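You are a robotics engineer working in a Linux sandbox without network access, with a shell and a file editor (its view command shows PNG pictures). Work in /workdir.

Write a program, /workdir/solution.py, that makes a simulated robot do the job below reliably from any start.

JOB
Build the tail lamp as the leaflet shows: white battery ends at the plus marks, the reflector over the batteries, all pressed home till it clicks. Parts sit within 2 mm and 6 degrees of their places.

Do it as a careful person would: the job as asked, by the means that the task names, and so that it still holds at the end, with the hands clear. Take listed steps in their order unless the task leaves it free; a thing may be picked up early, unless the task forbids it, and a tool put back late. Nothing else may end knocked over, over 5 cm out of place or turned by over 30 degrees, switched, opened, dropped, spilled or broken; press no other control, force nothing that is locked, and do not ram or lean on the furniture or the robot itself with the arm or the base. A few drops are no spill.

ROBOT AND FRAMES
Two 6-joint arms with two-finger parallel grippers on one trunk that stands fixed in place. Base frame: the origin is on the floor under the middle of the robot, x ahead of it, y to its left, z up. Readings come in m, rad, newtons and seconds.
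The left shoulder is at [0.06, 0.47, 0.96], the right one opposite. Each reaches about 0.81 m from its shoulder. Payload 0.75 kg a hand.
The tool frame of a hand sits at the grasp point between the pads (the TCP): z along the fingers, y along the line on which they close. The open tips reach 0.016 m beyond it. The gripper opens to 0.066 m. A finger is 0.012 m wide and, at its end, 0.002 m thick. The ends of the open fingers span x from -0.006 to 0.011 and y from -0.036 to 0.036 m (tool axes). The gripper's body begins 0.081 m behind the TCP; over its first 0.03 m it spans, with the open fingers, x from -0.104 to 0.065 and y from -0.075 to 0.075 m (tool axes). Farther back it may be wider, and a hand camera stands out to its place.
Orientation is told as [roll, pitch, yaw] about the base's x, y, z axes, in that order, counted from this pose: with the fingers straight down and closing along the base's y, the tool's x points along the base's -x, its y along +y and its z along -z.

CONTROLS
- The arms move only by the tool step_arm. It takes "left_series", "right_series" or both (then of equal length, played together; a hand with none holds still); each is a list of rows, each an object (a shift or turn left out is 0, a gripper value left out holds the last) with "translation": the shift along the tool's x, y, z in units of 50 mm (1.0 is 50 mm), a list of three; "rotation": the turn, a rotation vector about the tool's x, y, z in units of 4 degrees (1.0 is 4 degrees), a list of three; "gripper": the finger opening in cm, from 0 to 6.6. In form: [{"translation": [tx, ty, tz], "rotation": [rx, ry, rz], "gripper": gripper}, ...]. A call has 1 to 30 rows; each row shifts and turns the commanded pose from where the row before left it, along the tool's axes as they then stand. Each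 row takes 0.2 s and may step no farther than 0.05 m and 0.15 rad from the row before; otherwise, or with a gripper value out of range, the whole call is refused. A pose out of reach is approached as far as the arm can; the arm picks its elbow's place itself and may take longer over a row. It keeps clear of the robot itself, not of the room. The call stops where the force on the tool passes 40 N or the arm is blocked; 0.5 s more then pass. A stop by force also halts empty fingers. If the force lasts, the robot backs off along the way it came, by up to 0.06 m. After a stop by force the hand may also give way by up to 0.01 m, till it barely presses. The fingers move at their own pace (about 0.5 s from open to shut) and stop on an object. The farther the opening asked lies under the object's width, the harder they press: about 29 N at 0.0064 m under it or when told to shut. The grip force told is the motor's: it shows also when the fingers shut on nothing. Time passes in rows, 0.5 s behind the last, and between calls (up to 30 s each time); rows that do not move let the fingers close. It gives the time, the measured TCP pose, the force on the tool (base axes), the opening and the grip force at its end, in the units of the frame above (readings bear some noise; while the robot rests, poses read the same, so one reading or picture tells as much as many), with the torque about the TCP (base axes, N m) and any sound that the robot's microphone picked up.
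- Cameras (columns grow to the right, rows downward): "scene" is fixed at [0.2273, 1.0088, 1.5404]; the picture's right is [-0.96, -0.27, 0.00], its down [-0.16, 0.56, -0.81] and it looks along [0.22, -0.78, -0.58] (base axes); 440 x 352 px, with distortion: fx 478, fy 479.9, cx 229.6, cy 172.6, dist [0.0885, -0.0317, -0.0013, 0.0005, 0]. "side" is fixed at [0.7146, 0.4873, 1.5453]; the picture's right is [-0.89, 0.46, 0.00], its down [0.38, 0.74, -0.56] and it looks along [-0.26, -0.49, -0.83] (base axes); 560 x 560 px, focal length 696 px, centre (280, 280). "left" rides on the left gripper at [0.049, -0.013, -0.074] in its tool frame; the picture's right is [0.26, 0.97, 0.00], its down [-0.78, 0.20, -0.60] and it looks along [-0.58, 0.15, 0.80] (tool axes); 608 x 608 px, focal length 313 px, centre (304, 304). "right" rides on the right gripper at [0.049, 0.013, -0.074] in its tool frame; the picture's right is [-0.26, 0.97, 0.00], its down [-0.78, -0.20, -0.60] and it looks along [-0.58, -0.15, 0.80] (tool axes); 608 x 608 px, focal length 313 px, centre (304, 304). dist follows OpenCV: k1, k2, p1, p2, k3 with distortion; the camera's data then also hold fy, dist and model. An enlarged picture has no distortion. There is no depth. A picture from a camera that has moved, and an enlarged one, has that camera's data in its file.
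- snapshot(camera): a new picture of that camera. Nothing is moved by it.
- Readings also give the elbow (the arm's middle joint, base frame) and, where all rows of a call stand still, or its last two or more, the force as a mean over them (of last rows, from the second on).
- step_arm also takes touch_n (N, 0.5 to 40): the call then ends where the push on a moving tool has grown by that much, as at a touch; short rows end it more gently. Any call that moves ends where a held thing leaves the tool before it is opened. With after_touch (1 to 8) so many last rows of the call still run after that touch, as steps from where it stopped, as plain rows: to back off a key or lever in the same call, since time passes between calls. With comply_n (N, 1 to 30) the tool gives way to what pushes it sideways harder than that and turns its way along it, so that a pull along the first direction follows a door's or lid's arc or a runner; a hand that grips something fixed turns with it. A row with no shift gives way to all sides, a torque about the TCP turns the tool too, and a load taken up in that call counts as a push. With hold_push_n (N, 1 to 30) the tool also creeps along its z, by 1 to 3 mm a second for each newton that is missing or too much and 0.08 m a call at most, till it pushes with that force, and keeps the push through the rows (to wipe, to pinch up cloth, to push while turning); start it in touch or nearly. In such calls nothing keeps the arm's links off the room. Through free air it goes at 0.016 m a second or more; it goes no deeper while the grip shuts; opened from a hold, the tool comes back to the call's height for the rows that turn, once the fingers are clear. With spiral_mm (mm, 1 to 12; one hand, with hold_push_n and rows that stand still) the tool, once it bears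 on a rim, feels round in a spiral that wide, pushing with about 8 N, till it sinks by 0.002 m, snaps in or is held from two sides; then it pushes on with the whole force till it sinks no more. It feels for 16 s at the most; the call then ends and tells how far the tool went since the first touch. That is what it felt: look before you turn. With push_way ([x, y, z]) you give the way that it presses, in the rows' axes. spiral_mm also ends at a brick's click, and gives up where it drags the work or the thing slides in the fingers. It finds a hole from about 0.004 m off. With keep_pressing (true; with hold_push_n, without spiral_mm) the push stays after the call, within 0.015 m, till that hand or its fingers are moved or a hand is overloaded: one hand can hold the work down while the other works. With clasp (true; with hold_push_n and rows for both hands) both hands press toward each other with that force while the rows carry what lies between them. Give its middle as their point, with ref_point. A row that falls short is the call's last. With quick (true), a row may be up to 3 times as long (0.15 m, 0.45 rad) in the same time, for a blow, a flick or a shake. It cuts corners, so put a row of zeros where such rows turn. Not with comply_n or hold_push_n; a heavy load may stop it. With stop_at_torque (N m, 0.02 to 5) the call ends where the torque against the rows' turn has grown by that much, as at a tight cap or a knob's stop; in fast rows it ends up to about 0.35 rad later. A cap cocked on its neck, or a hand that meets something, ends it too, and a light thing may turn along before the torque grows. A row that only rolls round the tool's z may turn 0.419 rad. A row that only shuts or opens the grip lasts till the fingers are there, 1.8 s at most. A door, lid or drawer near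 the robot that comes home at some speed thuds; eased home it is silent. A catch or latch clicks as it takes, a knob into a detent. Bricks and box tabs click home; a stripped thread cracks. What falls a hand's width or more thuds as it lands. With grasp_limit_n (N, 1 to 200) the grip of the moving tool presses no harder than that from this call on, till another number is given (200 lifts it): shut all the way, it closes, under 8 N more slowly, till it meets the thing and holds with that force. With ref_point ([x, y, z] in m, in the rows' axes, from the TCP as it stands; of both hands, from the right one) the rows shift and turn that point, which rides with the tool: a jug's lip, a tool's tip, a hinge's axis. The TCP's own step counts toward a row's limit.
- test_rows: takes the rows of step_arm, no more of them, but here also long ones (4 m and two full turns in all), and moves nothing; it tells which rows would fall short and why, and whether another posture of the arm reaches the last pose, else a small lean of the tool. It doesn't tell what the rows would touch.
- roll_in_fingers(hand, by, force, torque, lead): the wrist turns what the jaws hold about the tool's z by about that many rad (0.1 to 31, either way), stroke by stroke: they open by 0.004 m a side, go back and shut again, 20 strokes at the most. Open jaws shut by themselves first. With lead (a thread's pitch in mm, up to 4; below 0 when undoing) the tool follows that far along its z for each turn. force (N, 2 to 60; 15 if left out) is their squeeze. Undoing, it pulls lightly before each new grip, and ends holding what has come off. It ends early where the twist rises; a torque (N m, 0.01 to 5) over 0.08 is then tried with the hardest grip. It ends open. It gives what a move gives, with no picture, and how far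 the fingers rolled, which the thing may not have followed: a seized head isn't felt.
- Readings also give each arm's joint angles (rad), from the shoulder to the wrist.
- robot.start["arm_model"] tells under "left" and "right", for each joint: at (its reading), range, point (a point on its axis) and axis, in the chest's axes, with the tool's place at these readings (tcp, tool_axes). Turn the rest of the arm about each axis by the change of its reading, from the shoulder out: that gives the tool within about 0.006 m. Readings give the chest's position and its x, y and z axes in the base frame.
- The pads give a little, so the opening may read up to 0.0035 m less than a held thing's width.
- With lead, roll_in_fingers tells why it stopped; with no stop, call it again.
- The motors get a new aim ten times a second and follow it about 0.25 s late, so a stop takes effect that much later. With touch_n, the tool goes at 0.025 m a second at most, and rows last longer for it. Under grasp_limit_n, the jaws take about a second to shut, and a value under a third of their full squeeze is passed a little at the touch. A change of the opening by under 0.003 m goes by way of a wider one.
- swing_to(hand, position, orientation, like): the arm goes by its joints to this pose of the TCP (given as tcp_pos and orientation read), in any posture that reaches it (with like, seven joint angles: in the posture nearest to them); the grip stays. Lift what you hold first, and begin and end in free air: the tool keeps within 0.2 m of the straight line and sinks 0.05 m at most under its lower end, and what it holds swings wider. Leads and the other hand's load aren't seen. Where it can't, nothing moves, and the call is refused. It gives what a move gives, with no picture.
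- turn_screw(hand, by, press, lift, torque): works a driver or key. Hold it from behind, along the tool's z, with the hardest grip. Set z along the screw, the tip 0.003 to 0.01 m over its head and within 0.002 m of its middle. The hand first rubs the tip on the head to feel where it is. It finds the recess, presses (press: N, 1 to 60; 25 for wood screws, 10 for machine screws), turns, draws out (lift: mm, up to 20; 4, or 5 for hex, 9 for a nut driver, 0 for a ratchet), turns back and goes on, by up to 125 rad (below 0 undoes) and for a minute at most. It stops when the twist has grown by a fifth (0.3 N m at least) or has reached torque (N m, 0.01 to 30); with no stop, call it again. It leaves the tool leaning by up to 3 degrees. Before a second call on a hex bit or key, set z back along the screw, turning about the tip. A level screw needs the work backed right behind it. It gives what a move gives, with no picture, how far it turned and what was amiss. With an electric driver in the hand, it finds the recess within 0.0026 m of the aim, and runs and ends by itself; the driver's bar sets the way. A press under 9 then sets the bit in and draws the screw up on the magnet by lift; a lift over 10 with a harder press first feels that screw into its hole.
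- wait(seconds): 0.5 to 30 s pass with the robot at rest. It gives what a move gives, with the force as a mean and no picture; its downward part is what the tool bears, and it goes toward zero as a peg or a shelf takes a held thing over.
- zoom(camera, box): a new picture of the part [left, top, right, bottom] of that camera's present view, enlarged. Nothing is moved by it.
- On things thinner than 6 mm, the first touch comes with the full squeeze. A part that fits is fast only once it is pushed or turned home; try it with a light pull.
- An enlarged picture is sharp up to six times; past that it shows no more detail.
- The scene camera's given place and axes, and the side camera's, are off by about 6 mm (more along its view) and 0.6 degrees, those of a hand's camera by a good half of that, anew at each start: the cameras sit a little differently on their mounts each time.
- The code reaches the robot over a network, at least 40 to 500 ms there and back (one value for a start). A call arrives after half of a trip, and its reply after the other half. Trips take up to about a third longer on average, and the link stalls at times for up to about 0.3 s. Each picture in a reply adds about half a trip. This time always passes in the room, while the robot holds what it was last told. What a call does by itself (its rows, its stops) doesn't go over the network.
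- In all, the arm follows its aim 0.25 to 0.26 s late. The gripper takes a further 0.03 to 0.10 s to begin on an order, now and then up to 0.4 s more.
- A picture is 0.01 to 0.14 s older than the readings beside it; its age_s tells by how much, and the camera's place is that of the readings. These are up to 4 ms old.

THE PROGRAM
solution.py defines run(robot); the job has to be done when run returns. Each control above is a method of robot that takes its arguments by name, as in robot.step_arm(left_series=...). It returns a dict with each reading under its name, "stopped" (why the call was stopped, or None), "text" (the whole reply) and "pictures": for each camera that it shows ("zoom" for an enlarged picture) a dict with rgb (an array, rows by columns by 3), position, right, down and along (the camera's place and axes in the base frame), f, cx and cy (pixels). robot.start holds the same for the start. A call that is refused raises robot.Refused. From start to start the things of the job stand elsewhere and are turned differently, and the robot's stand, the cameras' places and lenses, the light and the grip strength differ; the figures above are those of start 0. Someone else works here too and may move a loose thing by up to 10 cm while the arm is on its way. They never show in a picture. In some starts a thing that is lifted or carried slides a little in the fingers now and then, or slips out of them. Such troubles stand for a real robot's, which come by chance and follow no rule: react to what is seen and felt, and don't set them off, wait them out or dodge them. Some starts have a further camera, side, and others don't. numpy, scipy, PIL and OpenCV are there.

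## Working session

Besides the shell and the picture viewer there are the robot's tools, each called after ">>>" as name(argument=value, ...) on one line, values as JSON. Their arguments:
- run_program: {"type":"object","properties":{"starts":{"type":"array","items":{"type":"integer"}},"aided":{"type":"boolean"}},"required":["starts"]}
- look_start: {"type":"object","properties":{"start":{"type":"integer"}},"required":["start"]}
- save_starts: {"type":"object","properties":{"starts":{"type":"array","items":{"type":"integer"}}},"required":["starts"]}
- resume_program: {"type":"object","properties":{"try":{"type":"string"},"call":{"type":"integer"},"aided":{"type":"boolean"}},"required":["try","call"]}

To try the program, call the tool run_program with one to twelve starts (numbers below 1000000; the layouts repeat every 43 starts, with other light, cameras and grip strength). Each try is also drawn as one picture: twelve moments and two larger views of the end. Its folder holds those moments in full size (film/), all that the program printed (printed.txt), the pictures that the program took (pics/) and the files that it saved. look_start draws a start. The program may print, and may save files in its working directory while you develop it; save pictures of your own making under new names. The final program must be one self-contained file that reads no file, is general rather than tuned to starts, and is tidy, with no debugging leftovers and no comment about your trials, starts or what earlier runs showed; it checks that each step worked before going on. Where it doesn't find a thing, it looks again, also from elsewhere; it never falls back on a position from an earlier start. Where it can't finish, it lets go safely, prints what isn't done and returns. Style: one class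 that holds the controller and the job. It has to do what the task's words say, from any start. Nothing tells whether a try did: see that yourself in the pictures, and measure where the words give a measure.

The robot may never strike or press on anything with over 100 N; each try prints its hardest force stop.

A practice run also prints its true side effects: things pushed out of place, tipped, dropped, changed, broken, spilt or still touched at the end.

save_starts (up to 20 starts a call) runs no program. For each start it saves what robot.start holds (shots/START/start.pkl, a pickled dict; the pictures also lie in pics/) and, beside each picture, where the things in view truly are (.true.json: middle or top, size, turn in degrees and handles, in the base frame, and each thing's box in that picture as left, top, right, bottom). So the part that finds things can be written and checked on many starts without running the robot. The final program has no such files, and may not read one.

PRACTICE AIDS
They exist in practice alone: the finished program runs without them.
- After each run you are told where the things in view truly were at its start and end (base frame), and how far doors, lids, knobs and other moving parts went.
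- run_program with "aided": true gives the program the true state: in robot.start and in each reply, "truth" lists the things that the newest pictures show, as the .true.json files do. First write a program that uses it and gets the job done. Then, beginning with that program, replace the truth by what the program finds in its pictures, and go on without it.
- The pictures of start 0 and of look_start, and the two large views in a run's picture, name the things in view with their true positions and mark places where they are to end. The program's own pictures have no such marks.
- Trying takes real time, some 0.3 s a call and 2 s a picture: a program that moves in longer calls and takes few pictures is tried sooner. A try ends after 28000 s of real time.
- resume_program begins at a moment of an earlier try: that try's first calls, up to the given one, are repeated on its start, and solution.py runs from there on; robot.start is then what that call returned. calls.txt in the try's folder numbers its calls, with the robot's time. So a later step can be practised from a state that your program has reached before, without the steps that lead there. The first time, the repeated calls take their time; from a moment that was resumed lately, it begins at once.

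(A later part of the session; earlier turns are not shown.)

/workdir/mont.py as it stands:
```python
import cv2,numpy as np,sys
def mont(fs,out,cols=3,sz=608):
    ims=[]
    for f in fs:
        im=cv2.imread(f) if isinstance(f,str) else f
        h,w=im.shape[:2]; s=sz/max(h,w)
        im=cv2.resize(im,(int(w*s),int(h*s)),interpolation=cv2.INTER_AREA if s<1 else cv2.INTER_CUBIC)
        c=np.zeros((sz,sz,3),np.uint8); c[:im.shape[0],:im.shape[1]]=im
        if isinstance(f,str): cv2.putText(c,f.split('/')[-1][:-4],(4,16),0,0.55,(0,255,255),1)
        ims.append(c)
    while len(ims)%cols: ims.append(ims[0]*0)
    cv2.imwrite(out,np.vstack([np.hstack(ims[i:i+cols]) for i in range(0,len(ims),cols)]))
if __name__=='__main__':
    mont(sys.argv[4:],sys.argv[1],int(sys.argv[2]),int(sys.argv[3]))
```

```bash
cd /workdir; sed -n 290,580p src/job.py
```

```text
        return solids

    def levels(self, part):
        """The heights over the table at which a part may lie: on a board or the lamp, and on the table."""
        raised = [BOARDS[part.name][0]] if part.name in BOARDS else [KINDS["base"].top] * part.fallen
        return [level * MM for level in raised + [-part.kind.foot]]

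    def record(self, arm, q, part, fit):
        """Keep a sighting of a resting part, in place of any from the same posture."""
        if part.spot is None:
            T = true_tool(arm, q)[0] @ arm.eye @ fit.T
            height = T[2, 3] - self.table
            level = min(self.levels(part), key=lambda level: abs(level - height))
            level = height if part.fallen and height - level > 5 * MM else level
            slack = doubt(1000, 0.7, 0.3, 90) * [1, 1, 1, 20 if part.name == "battery" else 1, 1, 1]
            part.spot = SimpleNamespace(pose=T, height=level, slack=slack * (30 if part.fallen else 1))
        self.sightings = [s for s in self.sightings
                          if s.spot is not part.spot or s.arm is not arm or np.abs(s.q - q).max() > 0.03]
        self.sightings.append(SimpleNamespace(arm=arm, q=q, spot=part.spot, T=fit.T, weight=fit.weight))

    def calibrate(self):
        self.table = adjust(self.arms, self.sightings, self.table)
        for part in self.parts:
            if part.spot and part.pose is not None:
                part.pose = part.spot.pose

    def lies(self, part):
        """The kinds that a part may show as: after a fall, the circuit board may be on its other side."""
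        others = [k for k in KINDS.values() if k.name.endswith(part.name) and k.name != part.kind.name]
        return [part.kind] + others * part.fallen

    def fit_fallen(self, view, camera, part, lie, guess, fit, covers):
        """The best kind and fit, from a first pair, for a part that may have fallen onto something or onto another side."""
        if not part.fallen:
            return lie, fit
        freedom = [1, 1, 1, 0.02 if part.name == "battery" else 1, 1, 1]
        fit = max(fit, best_fit(view, lie.form, fit.T, doubt(3, 5, 10, 5) * freedom, covers, 24), key=merit)
        if fit.score < lie.sharpness + 0.06 and lie.half.max() < 30:
            tilted = best_fit(view, lie.form, guess @ shift(z=4), doubt(12, 8, 25, 20) * freedom, covers, 60)
            if tilted.score > lie.sharpness + 0.06 and merit(tilted) > merit(fit):
                fit = tilted
        fits, lies = [(lie, fit)], self.lies(part)
        for other, yaw, roll in product(lies if len(lies) > 1 else [], (0, 90, 180, 270), (0, 180)):
            turned = fit.T @ lie.middle @ pose(yaw=yaw * DEG, roll=roll * DEG) @ inv(other.middle)
            if (camera @ turned)[2, 2] > np.cos(50 * DEG):
                fits.append((other, best_fit(view, other.form, turned, doubt(1.5, 1.5, 3, 2), covers, 3)))
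        return max(fits, key=lambda pair: pair[1].count * (pair[1].score - 0.15))

    def lose(self, part, message):
        """Forget where a part is, so that it is sought anew."""
        part.pose, part.spot, part.fallen = None, None, True
        raise RuntimeError(message)

    def sight(self, arm, part, far):
        """Find a resting part near its known pose, from afar or close by. Returns whether it is there."""
        camera, covers, lie = self.camera(arm), self.covers(arm), part.kind
        guess = inv(camera) @ part.pose
        view = self.picture(arm, carry(guess, corners(lie, 16 if far else 5)))
        fits = [best_fit(view, lie.form, guess, doubt(4, 2.5, 1.2, 2.5) if far else doubt(1.5, 1, 0.7, 1), covers, 4)]
        if far or fits[0].score < lie.sharpness + 0.05:
            middle = part.pose[:2, 3]
            for _, place in likely_places(view, camera, clear_of(view, covers), lie, part.pose[2, 3],
                                          middle - 25 * MM, middle + 25 * MM, 1):
                if (lie.turnable or part.name in ("base", "lens")) and turn_between(place, part.pose) > np.pi / 2:
                    place = place @ pose(yaw=np.pi)
                fits.append(best_fit(view, lie.form, inv(camera) @ place, doubt(3.5, 3, 1.5, 6), covers, 6))
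        fit = max(fits, key=lambda fit: merit(fit) * (not self.is_seated(part, camera @ fit.T)))
        lie, fit = self.fit_fallen(view, camera, part, lie, guess, fit, covers)
        seen = camera @ fit.T
        if fit.score < lie.sharpness or fit.count < 40 or (lie is not part.kind and not far) or self.is_seated(part, seen):
            return False
        if lie is not part.kind or apart(seen, part.pose) > (12 if far else 4) * MM or turn_between(seen, part.pose) > 5 * DEG:
            part.kind, part.spot = lie, None
        self.record(arm, arm.q, part, fit)
        self.calibrate()
        part.pose = self.camera(arm) @ fit.T
        return True

    def search_area(self, part, attempt):
        """The corners of the area to search. It ends short of the leaflet, whose drawn reflector is much like the real one."""
        if len(self.ground):
            far = max(self.ground[:, 0].max() + 0.05, 0.59) + 0.025 * attempt
        else:
            far = 0.59 if part.name == "reflector" else 0.67
        return np.array([[0.1, -0.4], [far, 0.45]])

    def candidates(self, arm, view, part, attempt):
        """Things in a view that have a part's colours and, enlarged, its edges."""
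        camera, covers, found = self.camera(arm), self.covers(arm), []
        clear, area, lenient = clear_of(view, covers), self.search_area(part, attempt), attempt > 0 or len(self.ground) > 0
        for sought, level in product(self.lies(part), self.levels(part)[:1 + lenient]):
            for likeness, place in likely_places(view, camera, clear, sought, self.table + level, *area, 3):
                taken = any(other.pose is not None and apart(other.pose, place) < 12 * MM
                            for other in self.parts if other.name in (part.name, "lens"))
                if likeness < sought.likeness - 0.1 * lenient or taken or self.is_seated(part, place):
                    continue
                guess = inv(camera) @ place
                close = self.picture(arm, carry(guess, corners(sought, 8)))
                ends = [guess, guess @ pose(yaw=np.pi)] if part.name in ("base", "lens") else [guess]
                fit = max((best_fit(close, sought.form, end, doubt(6, 10, 4, 6), covers, 5) for end in ends), key=merit)
                lie, fit = self.fit_fallen(close, camera, part, sought, guess, fit, covers)
                score = fit.score - 0.08 * sum(apart(miss, camera @ fit.T) < 20 * MM for miss in self.missed)
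                if score > lie.sharpness and fit.count > 60 and not self.is_seated(part, camera @ fit.T):
                    found.append(SimpleNamespace(arm=arm, q=arm.q, fit=fit, pose=camera @ fit.T, kind=lie, level=level,
                                                 worth=score + likeness))
        return found

    def is_seated(self, part, place):
        """Whether a place is that of a like part that already sits in the lamp."""
        return self.lamp.pose is not None and any(step.name == part.name and apart(self.lamp.pose @ step.seat, place) < 9 * MM
                                                  for step, _, _ in self.done)

    def survey(self):
        """Look over the table for every part whose place is unknown, from other lookouts too if need be."""
        for attempt, lookouts in enumerate(LOOKOUTS * 2):
            missing = [part for part in self.parts if part.pose is None]
            if not missing:
                return
            found, looks = {part.name: [] for part in missing}, []
            for index, x, y, lean in lookouts:
                arm, lookout = self.arms[index], pinch(x, y, 1040 - 40 * (attempt // 2), np.pi, lean * DEG)
                if read_joints(arm, lookout) is None:
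                    continue
                self.make_room(arm)
                self.travel(arm, lookout, WIDE_OPEN)
                view = self.picture(arm)
                if len(arm.eye_fits) < 3:
                    self.find_fingertips(arm, view)
                looks.append((view, arm, arm.q, self.covers(arm)))
                for name, part in {part.name: part for part in missing}.items():
                    found[name] += self.candidates(arm, view, part, attempt)
            for part in missing:
                self.identify(part, found[part.name])
            self.calibrate()
            for part in missing:
                self.map_round(part)
            if len(missing) == len(STEPS) + 1 and len(self.ground):
                self.widen_ground([(view, true_tool(arm, q)[0] @ arm.eye, covers) for view, arm, q, covers in looks])
        missing = [part.name for part in self.parts if part.pose is None]
        if missing:
            raise LookupError(f"not found: {', '.join(missing)}")

    def identify(self, part, found):
        """Take the best of the candidates for a part, with those that show the same thing."""
        def same(a, b):
            turn = turn_between(a.pose, b.pose)
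            turn = min(turn, np.pi - turn) if a.kind.turnable else turn
            return a.kind is b.kind and apart(a.pose, b.pose) < (20 if a.arm is b.arm else 60) * MM and turn < 15 * DEG

        if not found:
            return
        best = max(found, key=lambda a: a.worth + 0.04 * min(sum(same(a, b) for b in found), 3))
        part.kind, part.pose, part.spot = best.kind, best.pose, None
        alike = [best] + [other for other in found if same(best, other) and other is not best]
        found[:] = [other for other in found if not same(best, other)]
        for other in alike:
            if turn_between(other.pose, best.pose) > np.pi / 2:
                flip = np.kron(np.eye(2), np.diag([-1, -1, 1]))
                other.fit.T, other.fit.weight = other.fit.T @ pose(yaw=np.pi), flip @ other.fit.weight @ flip
            self.record(other.arm, other.q, part, other.fit)
        if not len(self.ground):
            part.spot.height = best.level

    def map_round(self, part):
        """Note the board under a part, and that there is table under both and toward the robot."""
        if part.pose is None:
            return
        things = [(part.pose, part.kind.half)]
        if part.name in ("battery", "circuit board") and part.spot.height > 12 * MM and not part.fallen:
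            _, middle, half = BOARDS[part.name]
            things.append((pose(*part.pose[:3, 3], yaw_of(part.pose)) @ shift(*middle), np.array(half, float)))
            self.boards[part.name] = (*things[-1], self.table + 10 * MM)
        for T, half in things:
            self.ground = np.vstack([self.ground, carry(T, np.c_[outline(*half), np.zeros(4)] * MM)[:, :2]])
        near, right, left = self.ground[:, 0].min(), self.ground[:, 1].min(), self.ground[:, 1].max()
        self.ground = np.vstack([self.ground, [near, right], [near, left]])

    def widen_ground(self, looks):
        """Extend the known ground to the left as far as the views show bare table."""
        near, left = self.ground[:, 0].min(), self.ground[:, 1].max()
        xs, ys = near + np.arange(5, 215, 4) * MM, left + np.arange(20, 180, 4) * MM
        clean = bare_table(looks, np.stack(np.meshgrid(xs, ys, [self.table]), -1)[:, :, 0]).all(1)
        end = ys[np.argmin(np.r_[clean[:-1], False])] - 35 * MM
        if end > left:
            self.ground = np.vstack([self.ground, [near, end], [xs[-1] - 35 * MM, end]])

    def measure_held(self, arm, view=None):
        """Measure how the held part lies in the fingers. A slide counts only if the part is as plain as at first."""
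        part, covers = arm.held, self.covers(arm, False)
        guess = inv(arm.eye) @ part.grip
        view = view or self.picture(arm, carry(guess, corners(part.kind, 5)))
        first = part.plainness is None
        plain = part.kind.sharpness + 0.08 if first else 0.85 * part.plainness
        fit = best_fit(view, part.kind.form, guess, doubt(1.5, 1.2, 2, 1) if first else doubt(0.25, 0.25, 0.4, 0.2), covers, 1 + 4 * first)
        if fit.score < plain:
            across = np.abs(part.grasp.tool[:3, 1])
            slid = best_fit(view, part.kind.form, guess, np.r_[(4 - 3 * across) * MM, (1.5 + 7 * across) * DEG], covers, 16)
            if slid.score > (fit.score if first else max(plain, 1.25 * fit.score)):
                fit = slid
        if fit.score < 0.75 * part.kind.sharpness:
            raise RuntimeError(f"the {part.name} can't be made out in the fingers")
        if first:
            part.plainness = fit.score
        if first or fit.score > plain:
            part.grip = arm.eye @ fit.T

    def compare(self, arm, far=False):
        """Measure the held part and the lamp in one picture. Through the lens, the mirror block marks the lamp."""
        part, lamp, camera = arm.held, self.lamp, self.camera(arm)
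        guess = inv(camera) @ lamp.pose
        view = self.picture(arm, np.vstack([carry(inv(arm.eye) @ part.grip, corners(part.kind)),
                                            carry(guess, corners(lamp.kind))]))
        red_on_red = part.name == "reflector" and (inv(lamp.pose) @ self.tool(arm) @ part.grip)[2, 3] < (lamp.kind.top + 7) * MM
        if not red_on_red:
            self.measure_held(arm, view)
        spread = doubt(2.5, 1.2, 0.6, 1.2) if far else doubt(1.2, 0.6, 0.3, 0.6)
        if part.name == "lens":
            for spread, tries, good in ((spread * [1, 1, 0.3, 0.3, 0.3, 0.3], 3, 0.2), (doubt(6, 0.4, 0.2, 2), 24, 0.27)):
                fit = best_fit(view, self.landmark, guess, spread, self.covers(arm), tries)
                if fit.score > good and fit.count > 60:
                    lamp.pose, lamp.spot = camera @ fit.T, None
                    break
            return
        fit = best_fit(view, lamp.kind.form, guess, spread, self.covers(arm), 3)
        if fit.score < 0.33:
            fit = max(fit, best_fit(view, lamp.kind.form, guess, doubt(6, 1.2, 0.6, 4), self.covers(arm), 24), key=merit)
        if fit.score < 0.25 or fit.count < 30:
            self.lose(lamp, "the lamp is not where it was")
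        lamp.pose, lamp.spot = camera @ fit.T, None

    # ------------------------------------------------------------ planning

    def obstacles(self, part):
        others = [(other.pose, other.kind.half, other.pose[2, 3] + other.kind.top * MM)
                  for other in self.parts if other is not part]
        return others + list(self.boards.values())

    def handling(self, part):
        """The places where a part lies or may be put, and for each arm and grasp the cost of holding it there."""
        obstacles, grasps = self.obstacles(part), GRASPS[part.kind.name]
        own = [part.pose, part.pose @ pose(yaw=np.pi)] if part.kind.turnable else [part.pose]
        places = np.concatenate([own, free_places(part.kind, self.ground, obstacles, self.table)])
        costs = holding_costs(self.arms, grasps, places)
        below = [thing for thing in obstacles if clearance(part.pose[:3, 3], [thing]) > 0]
        below += [slab(self.table - 4 * MM)] * part.fallen
        costs[:, :len(own)] += np.tile([[crowding(g, place, below) for place in own] for g in grasps], (2, 1))
        for row, (arm, g) in enumerate((arm, g) for arm in self.arms for g in grasps):
            for failed_arm, failed, place in self.failed_grasps:
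                alike = np.allclose(failed.point[:2], g.point[:2]) and abs(failed.tool[:3, 1] @ g.tool[:3, 1]) > 0.9
                costs[row] += 0.5 * (failed_arm is arm and failed is g)
                costs[row, :len(own)] += 1.2 * (alike and apart(place, part.pose) < 15 * MM)
            if part is self.lamp and not g.fits and len(self.done) > 2:
                costs[row] = np.inf
        return places, costs, len(own)

    def choice(self, part, row):
        grasps = GRASPS[part.kind.name]
        return self.arms[row // len(grasps)], grasps[row % len(grasps)]

    def fetching(self, part):
        """For each arm and grasp, the cost of getting a part so into the hand, and the first move toward that."""
        places, costs, own = self.handling(part)
        start = costs[:, :own].argmin(1)
        direct = costs[:, :own].min(1)
        firsts = [(row, places[start[row]], None) for row in range(len(costs))]
        if len(places) == own:
            return direct, firsts
        carried = direct[:, None] + costs[:, own:] + MOVE_COSTS[part.name]
        carrier = carried.argmin(0)
        if part.name == "lens" and self.is_on_lamp(part, 25 * MM):
            direct = np.full(len(direct), np.inf)  # it hides the lamp, so it goes by way of the table
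        relayed = carried.min(0) + costs[:, own:]
        for row, stop in enumerate(relayed.argmin(1)):
            if relayed[row, stop] < direct[row]:
                firsts[row] = (carrier[stop], places[start[carrier[stop]]], places[own + stop])
        return np.minimum(direct, relayed.min(1)), firsts

    def next_move(self):
        """The first move of the cheapest way through the steps that are left: the part, the arm, the grasp,
        the part's pose as it is to be taken, and the place to put it (None for its seat)."""
        places, carrying, _ = self.handling(self.lamp)
        value = np.zeros(len(places))
        for step, part in zip(self.steps[::-1], self.parts[:0:-1]):
            fetch, firsts = self.fetching(part)
            grasps = GRASPS[part.kind.name]
            fitting = holding_costs(self.arms, grasps, places @ step.seat, step.care) + fetch[:, None]
            fitting[~np.tile([g.fits for g in grasps], 2)] = np.inf
            if step.ring:
                fitting[:, 0] += np.tile([crowding(g, places[0] @ step.seat, self.boards.values()) for g in grasps], 2)
                pushing = pushing_costs(self.arms, step.ring.pushes, places, self.obstacles(self.lamp))
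                ways = [int(turn_between(g.tool, step.ring.pushes[0].tool) > 1) for g in grasps]
```

```bash
cd /workdir; sed -n 580,850p src/job.py
```

```text
                ways = [int(turn_between(g.tool, step.ring.pushes[0].tool) > 1) for g in grasps]
                fitting += np.minimum(pushing.reshape(2, 2, -1, len(places)).min(2)[:, ways] / 2, 2.5).reshape(fitting.shape)
            if self.lamp.fallen and (places[0, 2, 3] > self.table + 6 * MM or places[0, 2, 2] < np.cos(3 * DEG)):
                fitting[:, 0] = np.inf
            value = value + np.minimum(fitting.min(0), 200 if step is not self.steps[0] else np.inf)
            row, taken, target = firsts[fitting[:, 0].argmin()]
            move = (part, *self.choice(part, row), taken, target)
            for _ in range(0 if self.is_on_lamp(part, 15 * MM) and step is self.steps[0] else 2):
                onward = carrying + value
                moving = carrying + onward.min(1)[:, None] + MOVE_COSTS["base with loose parts" if step.ring else "base"]
                if moving[:, 0].min() < value[0]:
                    row = moving[:, 0].argmin()
                    move = (self.lamp, *self.choice(self.lamp, row), places[0], places[onward[row].argmin()])
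                value = np.minimum(value, moving.min(0))
        return move if np.isfinite(value[0]) else None

    def turning_move(self, part):
        """The first move toward setting an overturned part on its edge, from where it falls on its right side."""
        fetch, firsts = self.fetching(part)
        grasps, obstacles = GRASPS[part.kind.name], self.obstacles(part)
        places = free_places(KINDS[part.name], self.ground, obstacles, self.table)
        places = places @ shift(-part.kind.top / 2, 0, part.kind.half[0]) @ pose(pitch=np.pi / 2)
        costs = holding_costs(self.arms, grasps, places) + fetch[:, None]
        costs[~np.tile([g.fits for g in grasps], 2)] = np.inf
        if not np.isfinite(costs).any():
            return None
        obstacles.append(slab(self.table - 2 * MM))
        row, column = min(zip(*np.unravel_index(costs.argsort(None)[:200], costs.shape)),
                          key=lambda at: costs[at] + crowding(self.choice(part, at[0])[1], places[at[1]], obstacles))
        row, taken, target = firsts[row]
        return part, *self.choice(part, row), taken, places[column] if target is None else target

    def remoteness(self, part):
        return holding_costs(self.arms, GRASPS[part.kind.name], part.pose[None]).min()

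    def best_pull(self, part):
        """The arm, the closed fingers' pose on a part and the place to slide it to, where a grasp reaches it better."""
        obstacles = self.obstacles(part)
        pulls = [grasp(0, part.kind.top, yaw, lean, 0) for yaw in range(0, 360, 30) for lean in (0, 16, 28, 38, 46)]
        ways = np.array([(r * np.cos(a), r * np.sin(a), 0) for r in (30, 45, 60, 80, 100) for a in np.arange(24) * 15 * DEG]) * MM
        ends, halfway = (np.array([pose(*share * way) @ part.pose for way in ways]) for share in (1, 0.5))
        free = has_room(part.kind, ends, self.ground, obstacles, (6, 12)) & has_room(part.kind, halfway, self.ground, obstacles, (2, 2))
        costs = holding_costs(self.arms, pulls, np.concatenate([[part.pose], ends]))
        remote = holding_costs(self.arms, GRASPS[part.kind.name], ends).min(0)
        costs = (costs[:, :1] + costs[:, 1:] + np.tile([crowding(g, part.pose, obstacles) for g in pulls], 2)[:, None]
                 + 3 * remote + 10 * np.linalg.norm(ways, axis=1))
        costs[:, ~free | (remote > self.remoteness(part) - 0.3)] = np.inf
        row, column = np.unravel_index(costs.argmin(), costs.shape)
        if not np.isfinite(costs[row, column]):
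            return None
        return self.arms[row // len(pulls)], pulls[row % len(pulls)], ends[column]

    # ------------------------------------------------------------ handling

    def look_at(self, arm, part, tool_in_part):
        """Look at a part from above a pose of the tool. Returns whether it was as and where it was thought to be."""
        expected, lie = part.pose, part.kind
        lack = part.kind.top * MM + 45 * MM - carry(tool_in_part, TIP)[2]
        self.make_room(arm)
        for more in (0, 50 * MM):
            self.travel(arm, lifted(expected @ tool_in_part, lack + more), WIDE_OPEN)
            if self.sight(arm, part, far=True):
                if part is self.lamp and self.steps[0].ring and self.handled and not self.is_on_lamp(self.parts[1], 25 * MM):
                    self.check_loose_parts(arm)
                return part.kind is lie and apart(part.pose, expected) < 20 * MM and turn_between(part.pose, expected) < 12 * DEG
        self.missed.append(expected)
        self.lose(part, f"the {part.name} is not where it was")

    def touch_down(self, arm, goal, point, depth):
        """Lower a point of the tool past a goal, by some depth at most, till something bears it there."""
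        for below in np.arange(2.5 * MM, depth, 3 * MM):
            self.glide(arm, lifted(goal, -below) @ inv(point), speed=3 * MM, touching=True)
            if 2 * MM - below < (self.tool(arm) @ point - goal)[2, 3] < 1.5 * MM:
                return

    def reach_round(self, arm, part, held):
        """Lower the open fingers beside a part, but not as far as the base under it. Returns whether they got there."""
        goal, point = part.pose @ held.point, inv(held.tool) @ held.point
        if self.is_on_lamp(part):
            goal = lifted(goal, max((self.lamp.pose - part.pose)[2, 3] + 6.2 * MM - held.low, 0))
        elif part.spot.height + held.low < 2 * MM and part.pose[2, 2] > np.cos(4.5 * DEG):
            self.touch_down(arm, lifted(goal, -held.low), point, 9 * MM)
            self.relax(arm)
            return self.is_at(arm, lifted(goal, -held.low), point, doubt(5, 2.5, 4, 4))
        self.glide(arm, lifted(goal, 0.5 * MM) @ inv(point), speed=4 * MM, touching=True)
        short = (self.tool(arm) @ point - goal)[2, 3]
        if short > 3.5 * MM:
            self.glide(arm, lifted(goal, -min(short - 2 * MM, 5 * MM)) @ inv(point), speed=4 * MM, touching=True)
        return (self.is_at(arm, goal, point, doubt(5, 4.5, 4, 4))
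                and self.home_in(arm, goal, point, doubt(2.8, DEPTH_PLAY.get(part.name, 1) + part.fallen, 2.5, 2.5), 8))

    def pick(self, arm, part, held):
        """Take a part up with a grasp and measure it in the fingers."""
        point = inv(held.tool) @ held.point
        hover = part.kind.top * MM - held.point[2, 3] + 7 * MM

        def above(height):
            return lifted(part.pose @ held.point, height)

        self.glide(arm, above(hover) @ inv(point))
        self.home_in(arm, above(hover), point, doubt(2, 3, 1.5, 1.5))
        if not self.sight(arm, part, far=False):
            raise RuntimeError(f"the {part.name} can't be made out from close by")
        if held.width + 14 * MM < WIDE_OPEN:
            self.grip(arm, held.width + 14 * MM)
        self.home_in(arm, above(hover), point, doubt(1, 3, 1.2, 1))
        if not self.reach_round(arm, part, held):
            raise RuntimeError(f"the fingers didn't get round the {part.name}")
        slid = twist(held.tool @ inv(self.tool(arm)) @ part.pose)
        across = np.abs(held.tool[:3, 1]) > 0.7
        part.grip = inv(held.tool) @ untwist(slid * np.r_[~across, across])
        self.grip(arm, 0)
        if abs(arm.width - held.width + MM) > 3 * MM or arm.width < 0.5 * MM:
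            part.spot, part.fallen = None, True
            raise RuntimeError(f"the fingers didn't close on the {part.name}")
        arm.held, part.home, part.grasp, part.spot, part.plainness = part, part.pose, held, None, None
        self.rise(arm, 25 * MM)
        self.measure_held(arm)

    def draw_nearer(self, arm, part, pull, end):
        """Slide a part over the table with the closed fingertips pressed on its top."""
        way, point = end[:3, 3] - part.pose[:3, 3], inv(pull.tool) @ pull.point
        start = part.pose @ pull.point
        self.glide(arm, lifted(start, 8 * MM) @ inv(point), 0)
        self.home_in(arm, lifted(start, 8 * MM), point, doubt(1.5, 3, 3, 3), 4)
        self.touch_down(arm, start, point, 17 * MM)
        start = lifted(start, (self.tool(arm) @ point - start)[2, 3] - 12 * MM)
        path = [self.joints(arm, pose(*share * way) @ start @ inv(point)) for share in np.linspace(0, 1, 5)]
        self.follow(arm, path, speed=6 * MM, touching=True)
        part.pose, part.spot = pose(*way) @ part.pose, None
        self.relax(arm)
        self.rise(arm, 25 * MM)
        self.look_at(arm, part, pull.tool)

    def is_on_lamp(self, part, margin=0.0):
        return part is not self.lamp and clearance(part.pose[:3, 3], [(self.lamp.pose, self.lamp.kind.half, 0)]) < margin

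    def is_in_well(self, arm):
        """Whether the fingertips are down among the things inside the lamp's wall."""
        if self.lamp.pose is None or arm.width > 54 * MM:
            return False
        return np.all(np.abs(carry(inv(self.lamp.pose) @ self.tool(arm), TIP)) < np.array([58, 29, 21]) * MM)

    def release(self, arm, opening):
        self.relax(arm)
        if arm.held:
            arm.held.pose, arm.held = self.tool(arm) @ arm.held.grip, None
        self.grip(arm, opening)

    def lift_off(self, arm):
        self.rise(arm, 22 * MM)
        self.follow(arm, [self.raised(arm, arm.q, 25 * MM)], WIDE_OPEN)

    def let_go(self, arm, room):
        """Open the fingers by some room and lift them off."""
        self.release(arm, arm.held.grasp.width + room)
        self.lift_off(arm)

    def holds_fast(self, arm):
        """Whether the lamp hangs from the lifted part with that in its seat. Then it is home, even if no click was heard."""
        step, lamp, held = self.steps[0], self.lamp.kind, inv(arm.eye) @ arm.held.grip
        if not step.clicks:
            return False
        view = self.picture(arm, carry(held @ inv(step.seat), corners(lamp, 5)))
        form, least = (self.landmark, 0.22) if step.name == "lens" else (lamp.form, 0.3)
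        rolls = np.arange(-48, 49, 6) if step.name == "battery" else [0]
        fit = max((best_fit(view, moved(form, inv(step.seat)), held @ pose(roll=roll * DEG), doubt(1, 1, 1.5, 1), self.covers(arm), 5)
                   for roll in rolls), key=merit)
        if fit.score > least and np.abs(twist(inv(fit.T) @ held)[:3]).max() < 1.8 * MM:
            self.seated = step.seat
        return self.seated is not None

    def leave_lamp(self, arm, height, lamp_kind):
        """Lift the hand. Returns whether the lamp stayed; if it came along, it is set down again."""
        low, came = arm.q, inv(self.camera(arm)) @ self.lamp.pose
        self.rise(arm, height)
        stayed = inv(self.camera(arm)) @ self.lamp.pose
        view = self.picture(arm, carry(stayed, corners(lamp_kind, 10)))
        fit = max((best_fit(view, lamp_kind.form, guess, doubt(3, 1.5, 0.8, 2), self.covers(arm), 8)
                   for guess in (stayed, came)), key=merit)
        if fit.score > 0.28 and (inv(stayed) @ fit.T)[2, 3] < 5 * MM:
            return True
        if arm.held:
            self.holds_fast(arm)
        self.follow(arm, [low], speed=3 * MM, touching=True)
        return False

    def leave_well(self, arm, width, rooms, lamp_kind):
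        """Draw the fingers out of narrow gaps in the lamp, opened by the first room (mm) at which they don't jam."""
        for room in rooms:
            self.release(arm, width + room * MM)
            if self.leave_lamp(arm, 18 * MM, lamp_kind):
                break
        self.lift_off(arm)

    def put_down(self, arm, place):
        part = arm.held
        self.travel(arm, lifted(place, 14 * MM) @ inv(part.grip))
        self.measure_held(arm)
        self.home_in(arm, lifted(place, 7 * MM), part.grip, doubt(1.5, 2.5, 1.5, 2), 6)
        self.touch_down(arm, place, part.grip, 9 * MM)
        self.let_go(arm, 10 * MM)
        part.pose = pose(*part.pose[:2, 3], place[2, 3], yaw_of(part.pose))
        if place[2, 2] < 0.5 or not self.sight(arm, part, far=True):
            part.pose = None

    def approach(self, arm, step):
        """Measure the held part against the lamp and bring it over its seat, at a safe height."""
        self.compare(arm, far=True)
        self.home_in(arm, self.lamp.pose @ step.seat @ shift(z=step.entry + 14), arm.held.grip, doubt(2.5, 14, 2, 2), 4)

    def off_seat(self, arm, step):
        """The held part's shift (mm) from its seat."""
        return -self.miss_of(arm, self.lamp.pose @ step.seat, arm.held.grip)[0][:3] / MM

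    def lower(self, arm, step, seat, hover, depth):
        """Line the held part up at a height (mm) over what guides it, and lower it to a depth under that.

        The shoulder alone lowers it, along an arc from which it can't stray."""
        part, lamp = arm.held, self.lamp
        arc = self.miss_of(arm, lamp.pose @ seat, part.grip)[1][:, LIFT]
        arc /= arc[2]

        def goal():
            return lamp.pose @ seat @ shift(*arc[:2] * 3.5, step.entry + hover)

        edges = np.r_[[0.75 if step.ring else 0.45] * 2, 0.7 * step.play]
        turns = np.minimum(edges / np.r_[part.kind.half[::-1], part.kind.half.max()], 1.2 * DEG)
        within = np.diag(np.r_[step.play * MM, step.play * MM, 0, turns])
        within[:, 2] = arc * 2.2 * MM
        self.glide(arm, lifted(goal(), MM) @ inv(part.grip), speed=4 * MM)
        for _ in range(5):
            self.home_in(arm, goal(), part.grip, within)
            self.compare(arm)
            if self.is_at(arm, goal(), part.grip, 1.3 * within):
                break
        turn = (step.entry - depth - self.off_seat(arm, step)[2]) * MM / true_tool(arm, arm.q)[1][2, LIFT]
        self.follow(arm, [arm.q + turn * np.eye(6)[LIFT]], speed=1.5 * MM, touching=True)

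    def press_till_click(self, arm, point):
        for force in (6, 12, 19):
            if self.seated is None:
                self.bear_down(arm, force, point)

    def press_home(self, arm, step):
        if step.clicks:
            self.press_till_click(arm, arm.held.grip)
        else:
            self.bear_down(arm, 10, arm.held.grip)
        self.relax(arm)

    def fit_inside(self, arm, step):
        """Lower the held part into its seat and press it home. Later tries aim off along the line of sight."""
        part = arm.held
        sightline = unit((inv(part.grip) @ arm.eye)[:2, 3])
        for off in (0, 0, 1.5, -1.5, 0, 3, -3):
            self.approach(arm, step)
            seat = step.seat @ shift(*off * step.play * sightline)
            self.lower(arm, step, seat, 3.5, 4)
            if 3 < self.off_seat(arm, step)[2] < step.entry - 1.5:
                self.follow(arm, [self.joints(arm, self.lamp.pose @ seat @ inv(part.grip))], speed=1.5 * MM, touching=True)
            self.compare(arm, far=True)
            x, y, height = self.off_seat(arm, step)
            if height < max(step.entry - 1.8, 3) and max(abs(x), abs(y)) < (1.8 if height > step.entry - 4 else 3.5):
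                self.press_home(arm, step)
                if not step.clicks and self.seat_seen(arm, part, step, step.entry - 1.2) is not None:
                    break
            if self.seated is not None:
                break
            if not self.leave_lamp(arm, (step.entry + 12 - min(height, step.entry)) * MM, self.lamp.kind):
                self.press_home(arm, step)  # it may be only wedged
```

```bash
cd /workdir; cat src/parts.py; cat mk.sh; ls runs/034_start101 | sed -n 1,200p | tr '\n' ' '
```

```text
from arms import *

# ---------------------------------------------------------------- the lamp's parts and the fingers

def base_shape():
    plate, wall, well = outline(58, 29, 4.8), outline(54, 25, 2), outline(51.5, 22.5)
    edges = [loop(plate, 0), loop(plate, 4.9), loop(wall, 4.9), loop(wall, 10.9), loop(well, 10.9), loop(well, 5)]
    solids, rods = [prism(plate, 0, 4.9)] + fence((54, 25), (51.5, 22.5), 0, 10.9), []
    for y in (13, -13):
        rail = outline(16.9, 3, x=29.1, y=y)
        edges += [loop(rail, 11.9), loop(rail, 5), loop(disc(0.85, 16, y, 8), 16.9)]
        solids.append(prism(rail, 0, 11.9))
        rods.append(rod([16, y, 12], [16, y, 15], 1.6))
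        blocks = [(outline(0.76, 5, x=x, y=y), 17.8) for x in (-49.85, 3.81)]
        for x in (-41, -5):
            blocks += [(outline(2.8, 0.97, x=x, y=y + side * 8.58), 13.8) for side in (1, -1)]
            edges.append(loop(outline(2.8, 7.6, x=x, y=y), 6.5))
        for block, top in blocks:
            edges += [loop(block, top), posts(block, 5, top)]
            solids.append(prism(block, 0, top))
        edges += [loop(outline(1.11, 0.62, x=-34.87, y=y - 0.67), 5),
                  loop(outline(2.1, 0.4, x=-12.05, y=y), 5), loop(outline(0.4, 2.1, x=-12.05, y=y), 5)]
        edges += [line([x + side * 2.75, y - 2.7, 5], [x + side * 0.69, y + 2.9, 5], 1)
                  for x in (-26.74, -21.15) for side in (1, -1)]
    return shape(edges, solids, rods)


def battery_shape():
    rings = [loop(disc(7, count=32), z) for z in (-25, 9, 23.7)] + [loop(disc(2.5, count=12), 25)]
    upright = shape(rings, [prism(disc(6.95, count=16), -25, 23.7)], [rod([0, 0, -25], [0, 0, 23.7], 7)])
    return moved(upright, pose(pitch=90 * DEG))


def circuit_shape():
    plate, chip = outline(19, 19, 1.5), outline(3.5, 5, x=-12.5)
    edges = [loop(plate, 0, 1), loop(plate, 1.6, 1), loop(chip, 1.6, 1), loop(chip, 3.3, 1)]
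    edges += [loop(disc(r, -13, y, count), z) for y in (13, -13) for r, count, z in ((2, 12, 0), (2, 12, 1.6), (3.42, 16, 1.6))]
    leds = (-11.5, 0, 11.5)
    edges += [loop(disc(2.5, 6, y, 12), 1.6) for y in leds]
    solids = [prism(plate, 0, 1.6), prism(chip, 0, 3.3)] + [prism(disc(2.3, 6, y, 8), 0, 9.5) for y in leds]
    return shape(edges, solids, [rod([6, y, 1.6], [6, y, 7.5], 2.5) for y in leds])


def mirror_shape():
    block = outline(11, 18.5)
    holes = [loop(disc(radius, 0, y, 24), z) for y in (-11.5, 0, 11.5) for radius, z in ((5.15, 10), (2.9, 0))]
    return shape([loop(block, 0, 1), loop(block, 10, 1), posts(block, 0, 10)] + holes, [prism(block, 0, 10)])


def seal_shape():
    rings = [loop(ring, z) for ring in (outline(58, 29, 5), outline(54.27, 25.27, 1.8)) for z in (0, 2)]
    return shape(rings, fence((58, 29), (54.27, 25.27), 0, 2), white=loop(outline(56.2, 27.2, 3.4), 2))


def lens_shape():
    body, rims = outline(58, 29, 4.8), (outline(28.6, 24.6, 3, x=-26), outline(26.5, 22.5, 2, x=-26))
    edges = [loop(body, 0), loop(body, 24)] + [loop(rim, z) for rim in rims for z in (24, 26)]
    return shape(edges, [prism(body, 0, 24)] + fence((28.6, 24.6), (26.5, 22.5), 24, 26, -26))


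def reflector_shape():
    plate = outline(26, 22, 2)
    return shape([loop(plate, 0, 1), loop(plate, 7, 1)], [prism(plate, 0, 7)])


def fingers_shape(opening):
    """The two fingers in the tool frame, for an opening in m."""
    edges, solids = [], []
    for side in (1, -1):
        def at(x, z, out=0.0):
            return [x, side * (opening / MM / 2 + 0.1075 * (15 - z) + 0.019 * x + out), z]

        front, back, apex = at(9.38, 16.27), at(-0.48, 15.89), at(3.03, -1.28)
        edges += [line(front, back, 0.5), line(front, at(16.05, -20), 1), line(back, at(-22.5, -45), 1),
                  line(apex, at(6.48, -20), 1), line(apex, at(-12.86, -45), 1),
                  line(at(9.07, 16.27, 2.23), at(15.45, -15, 12.1), 1)]
        blade = [(9.4, 16.3, 2.2), (-0.5, 15.9, 2.2), (18, -30, 16), (-26, -55, 18), (18, -55, 18)]
        heel = [(18, -30, 16), (26, -41, 17), (26, -49, 18), (19, -56, 18), (19, -81, 18), (-20, -81, 18), (-26, -55, 18)]
        solids += [hull([at(x, z, out) for x, z, thick in part for out in (0, thick)]) for part in (blade, heel)]
    return shape(edges, solids)


def kind(name, form, half, foot, top, paint, cell, likeness, sharpness, turnable=False):
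    """A part's shape, half sizes and heights (mm); its patches of colour from above and the grid (mm) to seek them on;
    how well colours and edges must match a picture; and whether it fits turned end for end."""
    return SimpleNamespace(name=name, form=form, half=np.array(half, float), foot=foot, top=top, paint=paint, cell=cell * MM,
                           likeness=likeness, sharpness=sharpness, turnable=turnable)


BLACK, SILVER, WHITE, GROUND = (-0.7, -0.08, -0.1), (0.4, -0.08, -0.11), (0.45, -0.2, -0.3), (0, 0, 0)
GREEN, DARK_RED, RED, PINK = (-0.25, -0.7, 0.05), (-0.8, 0.9, -0.05), (-0.1, 1.0, -0.35), (0, 0.3, -0.2)
KINDS = {part_kind.name: part_kind for part_kind in [
    kind("base", base_shape(), (58, 29), 0, 18, [(outline(58, 29, 5), BLACK)], 4, 0.55, 0.3),
    kind("battery", battery_shape(), (25, 7), -7, 7,
         [(outline(17, 7, x=-8), GREEN), (outline(8, 7, x=17), WHITE)], 2, 0.68, 0.28),
    kind("circuit board", circuit_shape(), (19, 19), 0, 10,
         [(outline(19, 19), GREEN)] + [(disc(3, 6, y), PINK) for y in (-11.5, 0, 11.5)]
         + [(disc(3.4, -13, y), GROUND) for y in (-13, 13)], 2, 0.5, 0.33),
    kind("mirror block", mirror_shape(), (11, 18.5), 0, 10,
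         [(outline(11, 18.5), SILVER)] + [(disc(4.6, 0, y), BLACK) for y in (-11.5, 0, 11.5)], 2, 0.5, 0.45, True),
    kind("seal", seal_shape(), (58, 29), 0, 2,
         [(outline(58, 29, 5), WHITE), (outline(54.3, 25.3, 2), GROUND)], 2, 0.5, 0.4, True),
    kind("lens", lens_shape(), (58, 29), 0, 26, [(outline(58, 29, 5), DARK_RED)], 4, 0.6, 0.35),
    kind("reflector", reflector_shape(), (26, 22), 0, 7, [(outline(26, 22), RED)], 3, 0.65, 0.36, True),
]}


def overturned(upright, thickness, height, pitch, half, top, paint):
    """The kind of a flat part that has come to rest with its middle at a height (mm), turned about its y axis (degrees)."""
    middle = shift(z=height) @ pose(pitch=pitch * DEG)
    form = moved(upright.form, middle @ shift(z=-thickness / 2))
    turned = kind(f"overturned {upright.name}", form, half, 0, top, paint, 2, upright.likeness, upright.sharpness)
    upright.middle, turned.middle = shift(z=thickness / 2), middle
    return turned


KINDS["overturned circuit board"] = overturned(KINDS["circuit board"], 1.6, 7.1, 197.2, (18.5, 19), 13.5, [(outline(18, 19), GREEN)])
# Parts that come on a board: their height over the table, the board's middle in their frame, and its half sizes (mm).
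BOARDS = {"battery": (17, (0, 22.5), (36, 44)), "circuit board": (18, (33, 48), (62, 78)),
          "seal": (18, (0, -36), (62, 78)), "reflector": (18, (-30, 48), (62, 78))}


def corners(part_kind, margin=0.0):
    return np.array([[x, y, z] for x, y in outline(*part_kind.half + margin) for z in (part_kind.foot, part_kind.top)]) * MM


def with_part(lamp_kind, name, seat):
    """The lamp's kind once another part sits in it."""
    part_kind, form = KINDS[name], moved(KINDS[name].form, seat)
    if name in ("battery", "mirror block"):
        form = shape([np.zeros((0, 6))], form.solids)
    paint = [(carry(seat, np.c_[polygon, np.zeros(len(polygon))] * MM)[:, :2] / MM, tint)
             for polygon, tint in part_kind.paint if name != "seal"]
    return SimpleNamespace(**{**vars(lamp_kind), "form": joined([lamp_kind.form, form]), "paint": lamp_kind.paint + paint,
                              "top": max(lamp_kind.top, seat[2, 3] / MM + part_kind.top), "likeness": 0.4})
#!/bin/bash
cd /workdir && python3 build.py geom shapes fit arms parts find calib plan job "$@" && python3 -c "import solution"
calls.txt d0047_sight_base.jpg d0050_sight_battery.jpg d0052_sight_battery.jpg d0058_held.jpg d0061_cmp.jpg d0065_cmp.jpg d0068_cmp.jpg d0078_sight_base.jpg d0080_sight_battery.jpg d0082_sight_battery.jpg d0088_held.jpg d0090_cmp.jpg d0094_cmp.jpg d0096_cmp.jpg d0106_sight_base.jpg d0108_sight_circuit_board.jpg d0110_sight_circuit_board.jpg d0118_held.jpg d0120_cmp.jpg d0123_cmp.jpg d0125_cmp.jpg d0131_well.jpg d0136_sight_mirror_block.jpg d0138_sight_mirror_block.jpg d0143_sight_mirror_block.jpg d0145_sight_mirror_block.jpg d0150_sight_mirror_block.jpg d0152_sight_mirror_block.jpg d0157_sight_mirror_block.jpg d0159_sight_mirror_block.jpg d0165_sight_base.jpg d0169_sight_base.jpg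 d0174_held.jpg d0176_held.jpg d0185_sight_base.jpg d0187_sight_base.jpg d0190_sight_mirror_block.jpg d0193_sight_mirror_block.jpg d0199_sight_base.jpg d0202_sight_mirror_block.jpg d0204_sight_mirror_block.jpg d0206_sight_mirror_block.jpg d0212_sight_base.jpg d0215_sight_mirror_block.jpg d0217_sight_mirror_block.jpg d0222_sight_base.jpg d0224_sight_base.jpg d0229_held.jpg d0232_held.jpg d0239_sight_base.jpg d0242_sight_base.jpg d0244_sight_mirror_block.jpg d0246_sight_mirror_block.jpg d0251_sight_base.jpg d0253_sight_mirror_block.jpg d0255_sight_mirror_block.jpg d0260_sight_base.jpg d0262_sight_mirror_block.jpg d0264_sight_mirror_block.jpg d0266_sight_mirror_block.jpg film film.png log.txt pics printed.txt raw.pkl solution.py 
```

```bash
cd /workdir; python3 mont.py v/a.png 3 420 runs/034_start101/d0136* runs/034_start101/d0138* runs/034_start101/d0145* runs/034_start101/d0193* runs/034_start101/d0202* runs/034_start101/d0204*; 
cat > sc.py <<'E'
import re,glob,sys,collections
import numpy as np
d=collections.defaultdict(list)
for f in sorted(glob.glob('runs/0[23]*_start*/log.txt')):
    n=int(f.split('/')[1][:3])
    if n<26: continue
    for l in open(f):
        m=re.match(r'\s*\d+\s+sight (.*?) (far|near) (True|False) (.*)',l)
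        if m:
            s=[float(x) for x in re.findall(r'(\d\.\d\d)/\d+\[',m[4])]
            if s: d[(m[1],m[2],m[3])].append((max(s),f.split('/')[1]))
        m=re.match(r'\s*\d+\s+MOVE (.*?) (left|right)',l)
        if m: cur=m[1]
        m=re.match(r'\s*\d+\s+held (.*)',l)
        if m:
            s=[float(x) for x in re.findall(r'(\d\.\d\d)/\d+\[',m[1])]
            if s: d[(cur,'held','')].append((max(s),f.split('/')[1]))
for k in sorted(d):
    v=sorted(d[k]); a=np.array([x[0] for x in v])
    print(k,len(a),'pct',np.percentile(a,[0,2,10,50,90,100]).round(2), v[:3] if k[2]!='False' else v[-6:])
E
python3 sc.py
```

```text
('base', 'far', 'False') 51 pct [0.01 0.01 0.03 0.21 0.27 0.3 ] [(0.27, '028_start31'), (0.27, '028_start31'), (0.29, '028_start31'), (0.29, '033_start1'), (0.29, '034_start1'), (0.3, '026_start15')]
('base', 'far', 'True') 1056 pct [0.31 0.37 0.42 0.49 0.57 0.69] [(0.31, '033_start1'), (0.31, '034_start8'), (0.32, '031_start2')]
('base', 'held', '') 259 pct [0.19 0.37 0.39 0.45 0.5  0.62] [(0.19, '031_start48'), (0.2, '031_start48'), (0.32, '032_start6')]
('base', 'near', 'False') 4 pct [0.   0.   0.02 0.05 0.11 0.13] [(0.0, '032_start72'), (0.05, '028_start28'), (0.05, '029_start5'), (0.13, '026_start17')]
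('base', 'near', 'True') 154 pct [0.32 0.38 0.4  0.47 0.52 0.66] [(0.32, '031_start48'), (0.37, '031_start48'), (0.37, '031_start48')]
('battery', 'far', 'False') 1 pct [0.18 0.18 0.18 0.18 0.18 0.18] [(0.18, '028_start31')]
('battery', 'far', 'True') 221 pct [0.37 0.38 0.43 0.49 0.55 0.64] [(0.37, '033_start1'), (0.38, '026_start1'), (0.38, '031_start1')]
('battery', 'held', '') 214 pct [0.35 0.36 0.39 0.48 0.53 0.61] [(0.35, '031_start2'), (0.35, '032_start2'), (0.36, '026_start2')]
('battery', 'near', 'True') 212 pct [0.34 0.37 0.41 0.47 0.54 0.59] [(0.34, '031_start1'), (0.36, '026_start1'), (0.36, '034_start1')]
('circuit board', 'far', 'True') 121 pct [0.51 0.53 0.54 0.59 0.64 0.68] [(0.51, '026_start16'), (0.52, '026_start14'), (0.53, '027_start20')]
('circuit board', 'held', '') 156 pct [0.41 0.46 0.52 0.59 0.68 0.8 ] [(0.41, '029_start0'), (0.42, '029_start3'), (0.43, '029_start0')]
('circuit board', 'near', 'True') 116 pct [0.51 0.51 0.53 0.57 0.61 0.68] [(0.51, '029_start51'), (0.51, '032_start8'), (0.51, '033_start8')]
('lens', 'far', 'False') 14 pct [0.   0.   0.02 0.08 0.22 0.33] [(0.11, '030_start66'), (0.11, '031_start49'), (0.12, '033_start98'), (0.18, '030_start66'), (0.23, '030_start55'), (0.33, '027_start23')]
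('lens', 'far', 'True') 168 pct [0.53 0.54 0.57 0.62 0.66 0.69] [(0.53, '031_start48'), (0.53, '032_start2'), (0.54, '033_start48')]
('lens', 'held', '') 143 pct [0.47 0.49 0.52 0.56 0.61 0.65] [(0.47, '028_start24'), (0.49, '026_start16'), (0.49, '032_start2')]
('lens', 'near', 'False') 2 pct [0.07 0.07 0.07 0.08 0.08 0.08] [(0.07, '029_start51'), (0.08, '029_start50')]
('lens', 'near', 'True') 119 pct [0.49 0.53 0.55 0.6  0.63 0.65] [(0.49, '026_start2'), (0.53, '032_start2'), (0.53, '032_start72')]
('mirror block', 'far', 'False') 30 pct [0.   0.   0.01 0.29 0.44 0.47] [(0.36, '033_start8'), (0.4, '034_start7'), (0.44, '034_start1'), (0.44, '034_start101'), (0.44, '034_start101'), (0.47, '034_start1')]
('mirror block', 'far', 'True') 147 pct [0.41 0.46 0.56 0.71 0.77 0.88] [(0.41, '033_start1'), (0.44, '033_start8'), (0.45, '034_start101')]
('mirror block', 'held', '') 124 pct [0.36 0.38 0.45 0.55 0.67 0.75] [(0.36, '033_start7'), (0.38, '028_start25'), (0.38, '032_start6')]
('mirror block', 'near', 'False') 12 pct [0.   0.   0.04 0.38 0.4  0.4 ] [(0.39, '034_start101'), (0.39, '034_start101'), (0.39, '034_start101'), (0.4, '034_start101'), (0.4, '034_start101'), (0.4, '034_start101')]
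('mirror block', 'near', 'True') 111 pct [0.42 0.49 0.53 0.63 0.74 0.79] [(0.42, '033_start8'), (0.48, '028_start21'), (0.49, '028_start25')]
('overturned circuit board', 'far', 'True') 10 pct [0.35 0.37 0.47 0.6  0.64 0.64] [(0.35, '029_start3'), (0.48, '029_start3'), (0.55, '029_start3')]
('overturned circuit board', 'near', 'True') 6 pct [0.54 0.54 0.55 0.6  0.63 0.66] [(0.54, '029_start3'), (0.56, '029_start5'), (0.6, '029_start0')]
('overturned mirror block', 'far', 'False') 2 pct [0.02 0.02 0.02 0.04 0.06 0.06] [(0.02, '029_start3'), (0.06, '029_start3')]
('overturned mirror block', 'far', 'True') 1 pct [0.71 0.71 0.71 0.71 0.71 0.71] [(0.71, '029_start3')]
('overturned mirror block', 'near', 'True') 1 pct [0.67 0.67 0.67 0.67 0.67 0.67] [(0.67, '029_start3')]
('reflector', 'far', 'False') 2 pct [0.14 0.14 0.15 0.18 0.21 0.22] [(0.14, '028_start25'), (0.22, '028_start25')]
('reflector', 'far', 'True') 93 pct [0.54 0.58 0.59 0.64 0.68 0.74] [(0.54, '034_start4'), (0.56, '030_start65'), (0.58, '027_start20')]
('reflector', 'held', '') 102 pct [0.51 0.55 0.6  0.66 0.7  0.77] [(0.51, '029_start9'), (0.55, '026_start13'), (0.55, '026_start2')]
('reflector', 'near', 'True') 92 pct [0.5  0.54 0.58 0.63 0.66 0.7 ] [(0.5, '034_start4'), (0.52, '034_start8'), (0.55, '029_start53')]
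('seal', 'far', 'False') 1 pct [0.36 0.36 0.36 0.36 0.36 0.36] [(0.36, '028_start26')]
('seal', 'far', 'True') 118 pct [0.41 0.45 0.53 0.67 0.7  0.74] [(0.41, '034_start7'), (0.43, '026_start2'), (0.44, '028_start26')]
('seal', 'held', '') 105 pct [0.43 0.45 0.5  0.54 0.57 0.6 ] [(0.43, '032_start7'), (0.45, '032_start4'), (0.45, '032_start8')]
('seal', 'near', 'False') 2 pct [0.33 0.33 0.34 0.36 0.38 0.39] [(0.33, '026_start2'), (0.39, '028_start26')]
('seal', 'near', 'True') 111 pct [0.43 0.45 0.57 0.63 0.67 0.7 ] [(0.43, '028_start26'), (0.45, '028_start26'), (0.45, '033_start6')]
('standing mirror block', 'far', 'False') 9 pct [0.13 0.13 0.13 0.17 0.24 0.25] [(0.17, '029_start0'), (0.17, '029_start5'), (0.22, '029_start0'), (0.23, '029_start0'), (0.24, '029_start5'), (0.25, '029_start0')]
('standing mirror block', 'far', 'True') 35 pct [0.44 0.45 0.45 0.57 0.85 0.89] [(0.44, '029_start5'), (0.45, '029_start0'), (0.45, '029_start3')]
('standing mirror block', 'near', 'False') 4 pct [0.11 0.12 0.18 0.36 0.37 0.37] [(0.11, '029_start0'), (0.35, '029_start5'), (0.37, '029_start0'), (0.37, '029_start5')]
('standing mirror block', 'near', 'True') 10 pct [0.4  0.41 0.43 0.5  0.63 0.75] [(0.4, '029_start0'), (0.43, '029_start5'), (0.45, '029_start3')]
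('upright circuit board', 'far', 'True') 4 pct [0.57 0.57 0.58 0.61 0.65 0.66] [(0.57, '029_start3'), (0.6, '029_start0'), (0.62, '029_start9')]
('upright circuit board', 'near', 'True') 4 pct [0.55 0.55 0.55 0.57 0.6  0.61] [(0.55, '029_start3'), (0.56, '029_start9'), (0.59, '029_start5')]
('upright mirror block', 'far', 'True') 30 pct [0.53 0.55 0.6  0.68 0.75 0.85] [(0.53, '029_start3'), (0.56, '029_start3'), (0.6, '029_start9')]
('upright mirror block', 'near', 'False') 1 pct [0.4 0.4 0.4 0.4 0.4 0.4] [(0.4, '029_start3')]
('upright mirror block', 'near', 'True') 16 pct [0.42 0.46 0.55 0.6  0.74 0.8 ] [(0.42, '029_start3'), (0.54, '029_start9'), (0.55, '029_start9')]
```

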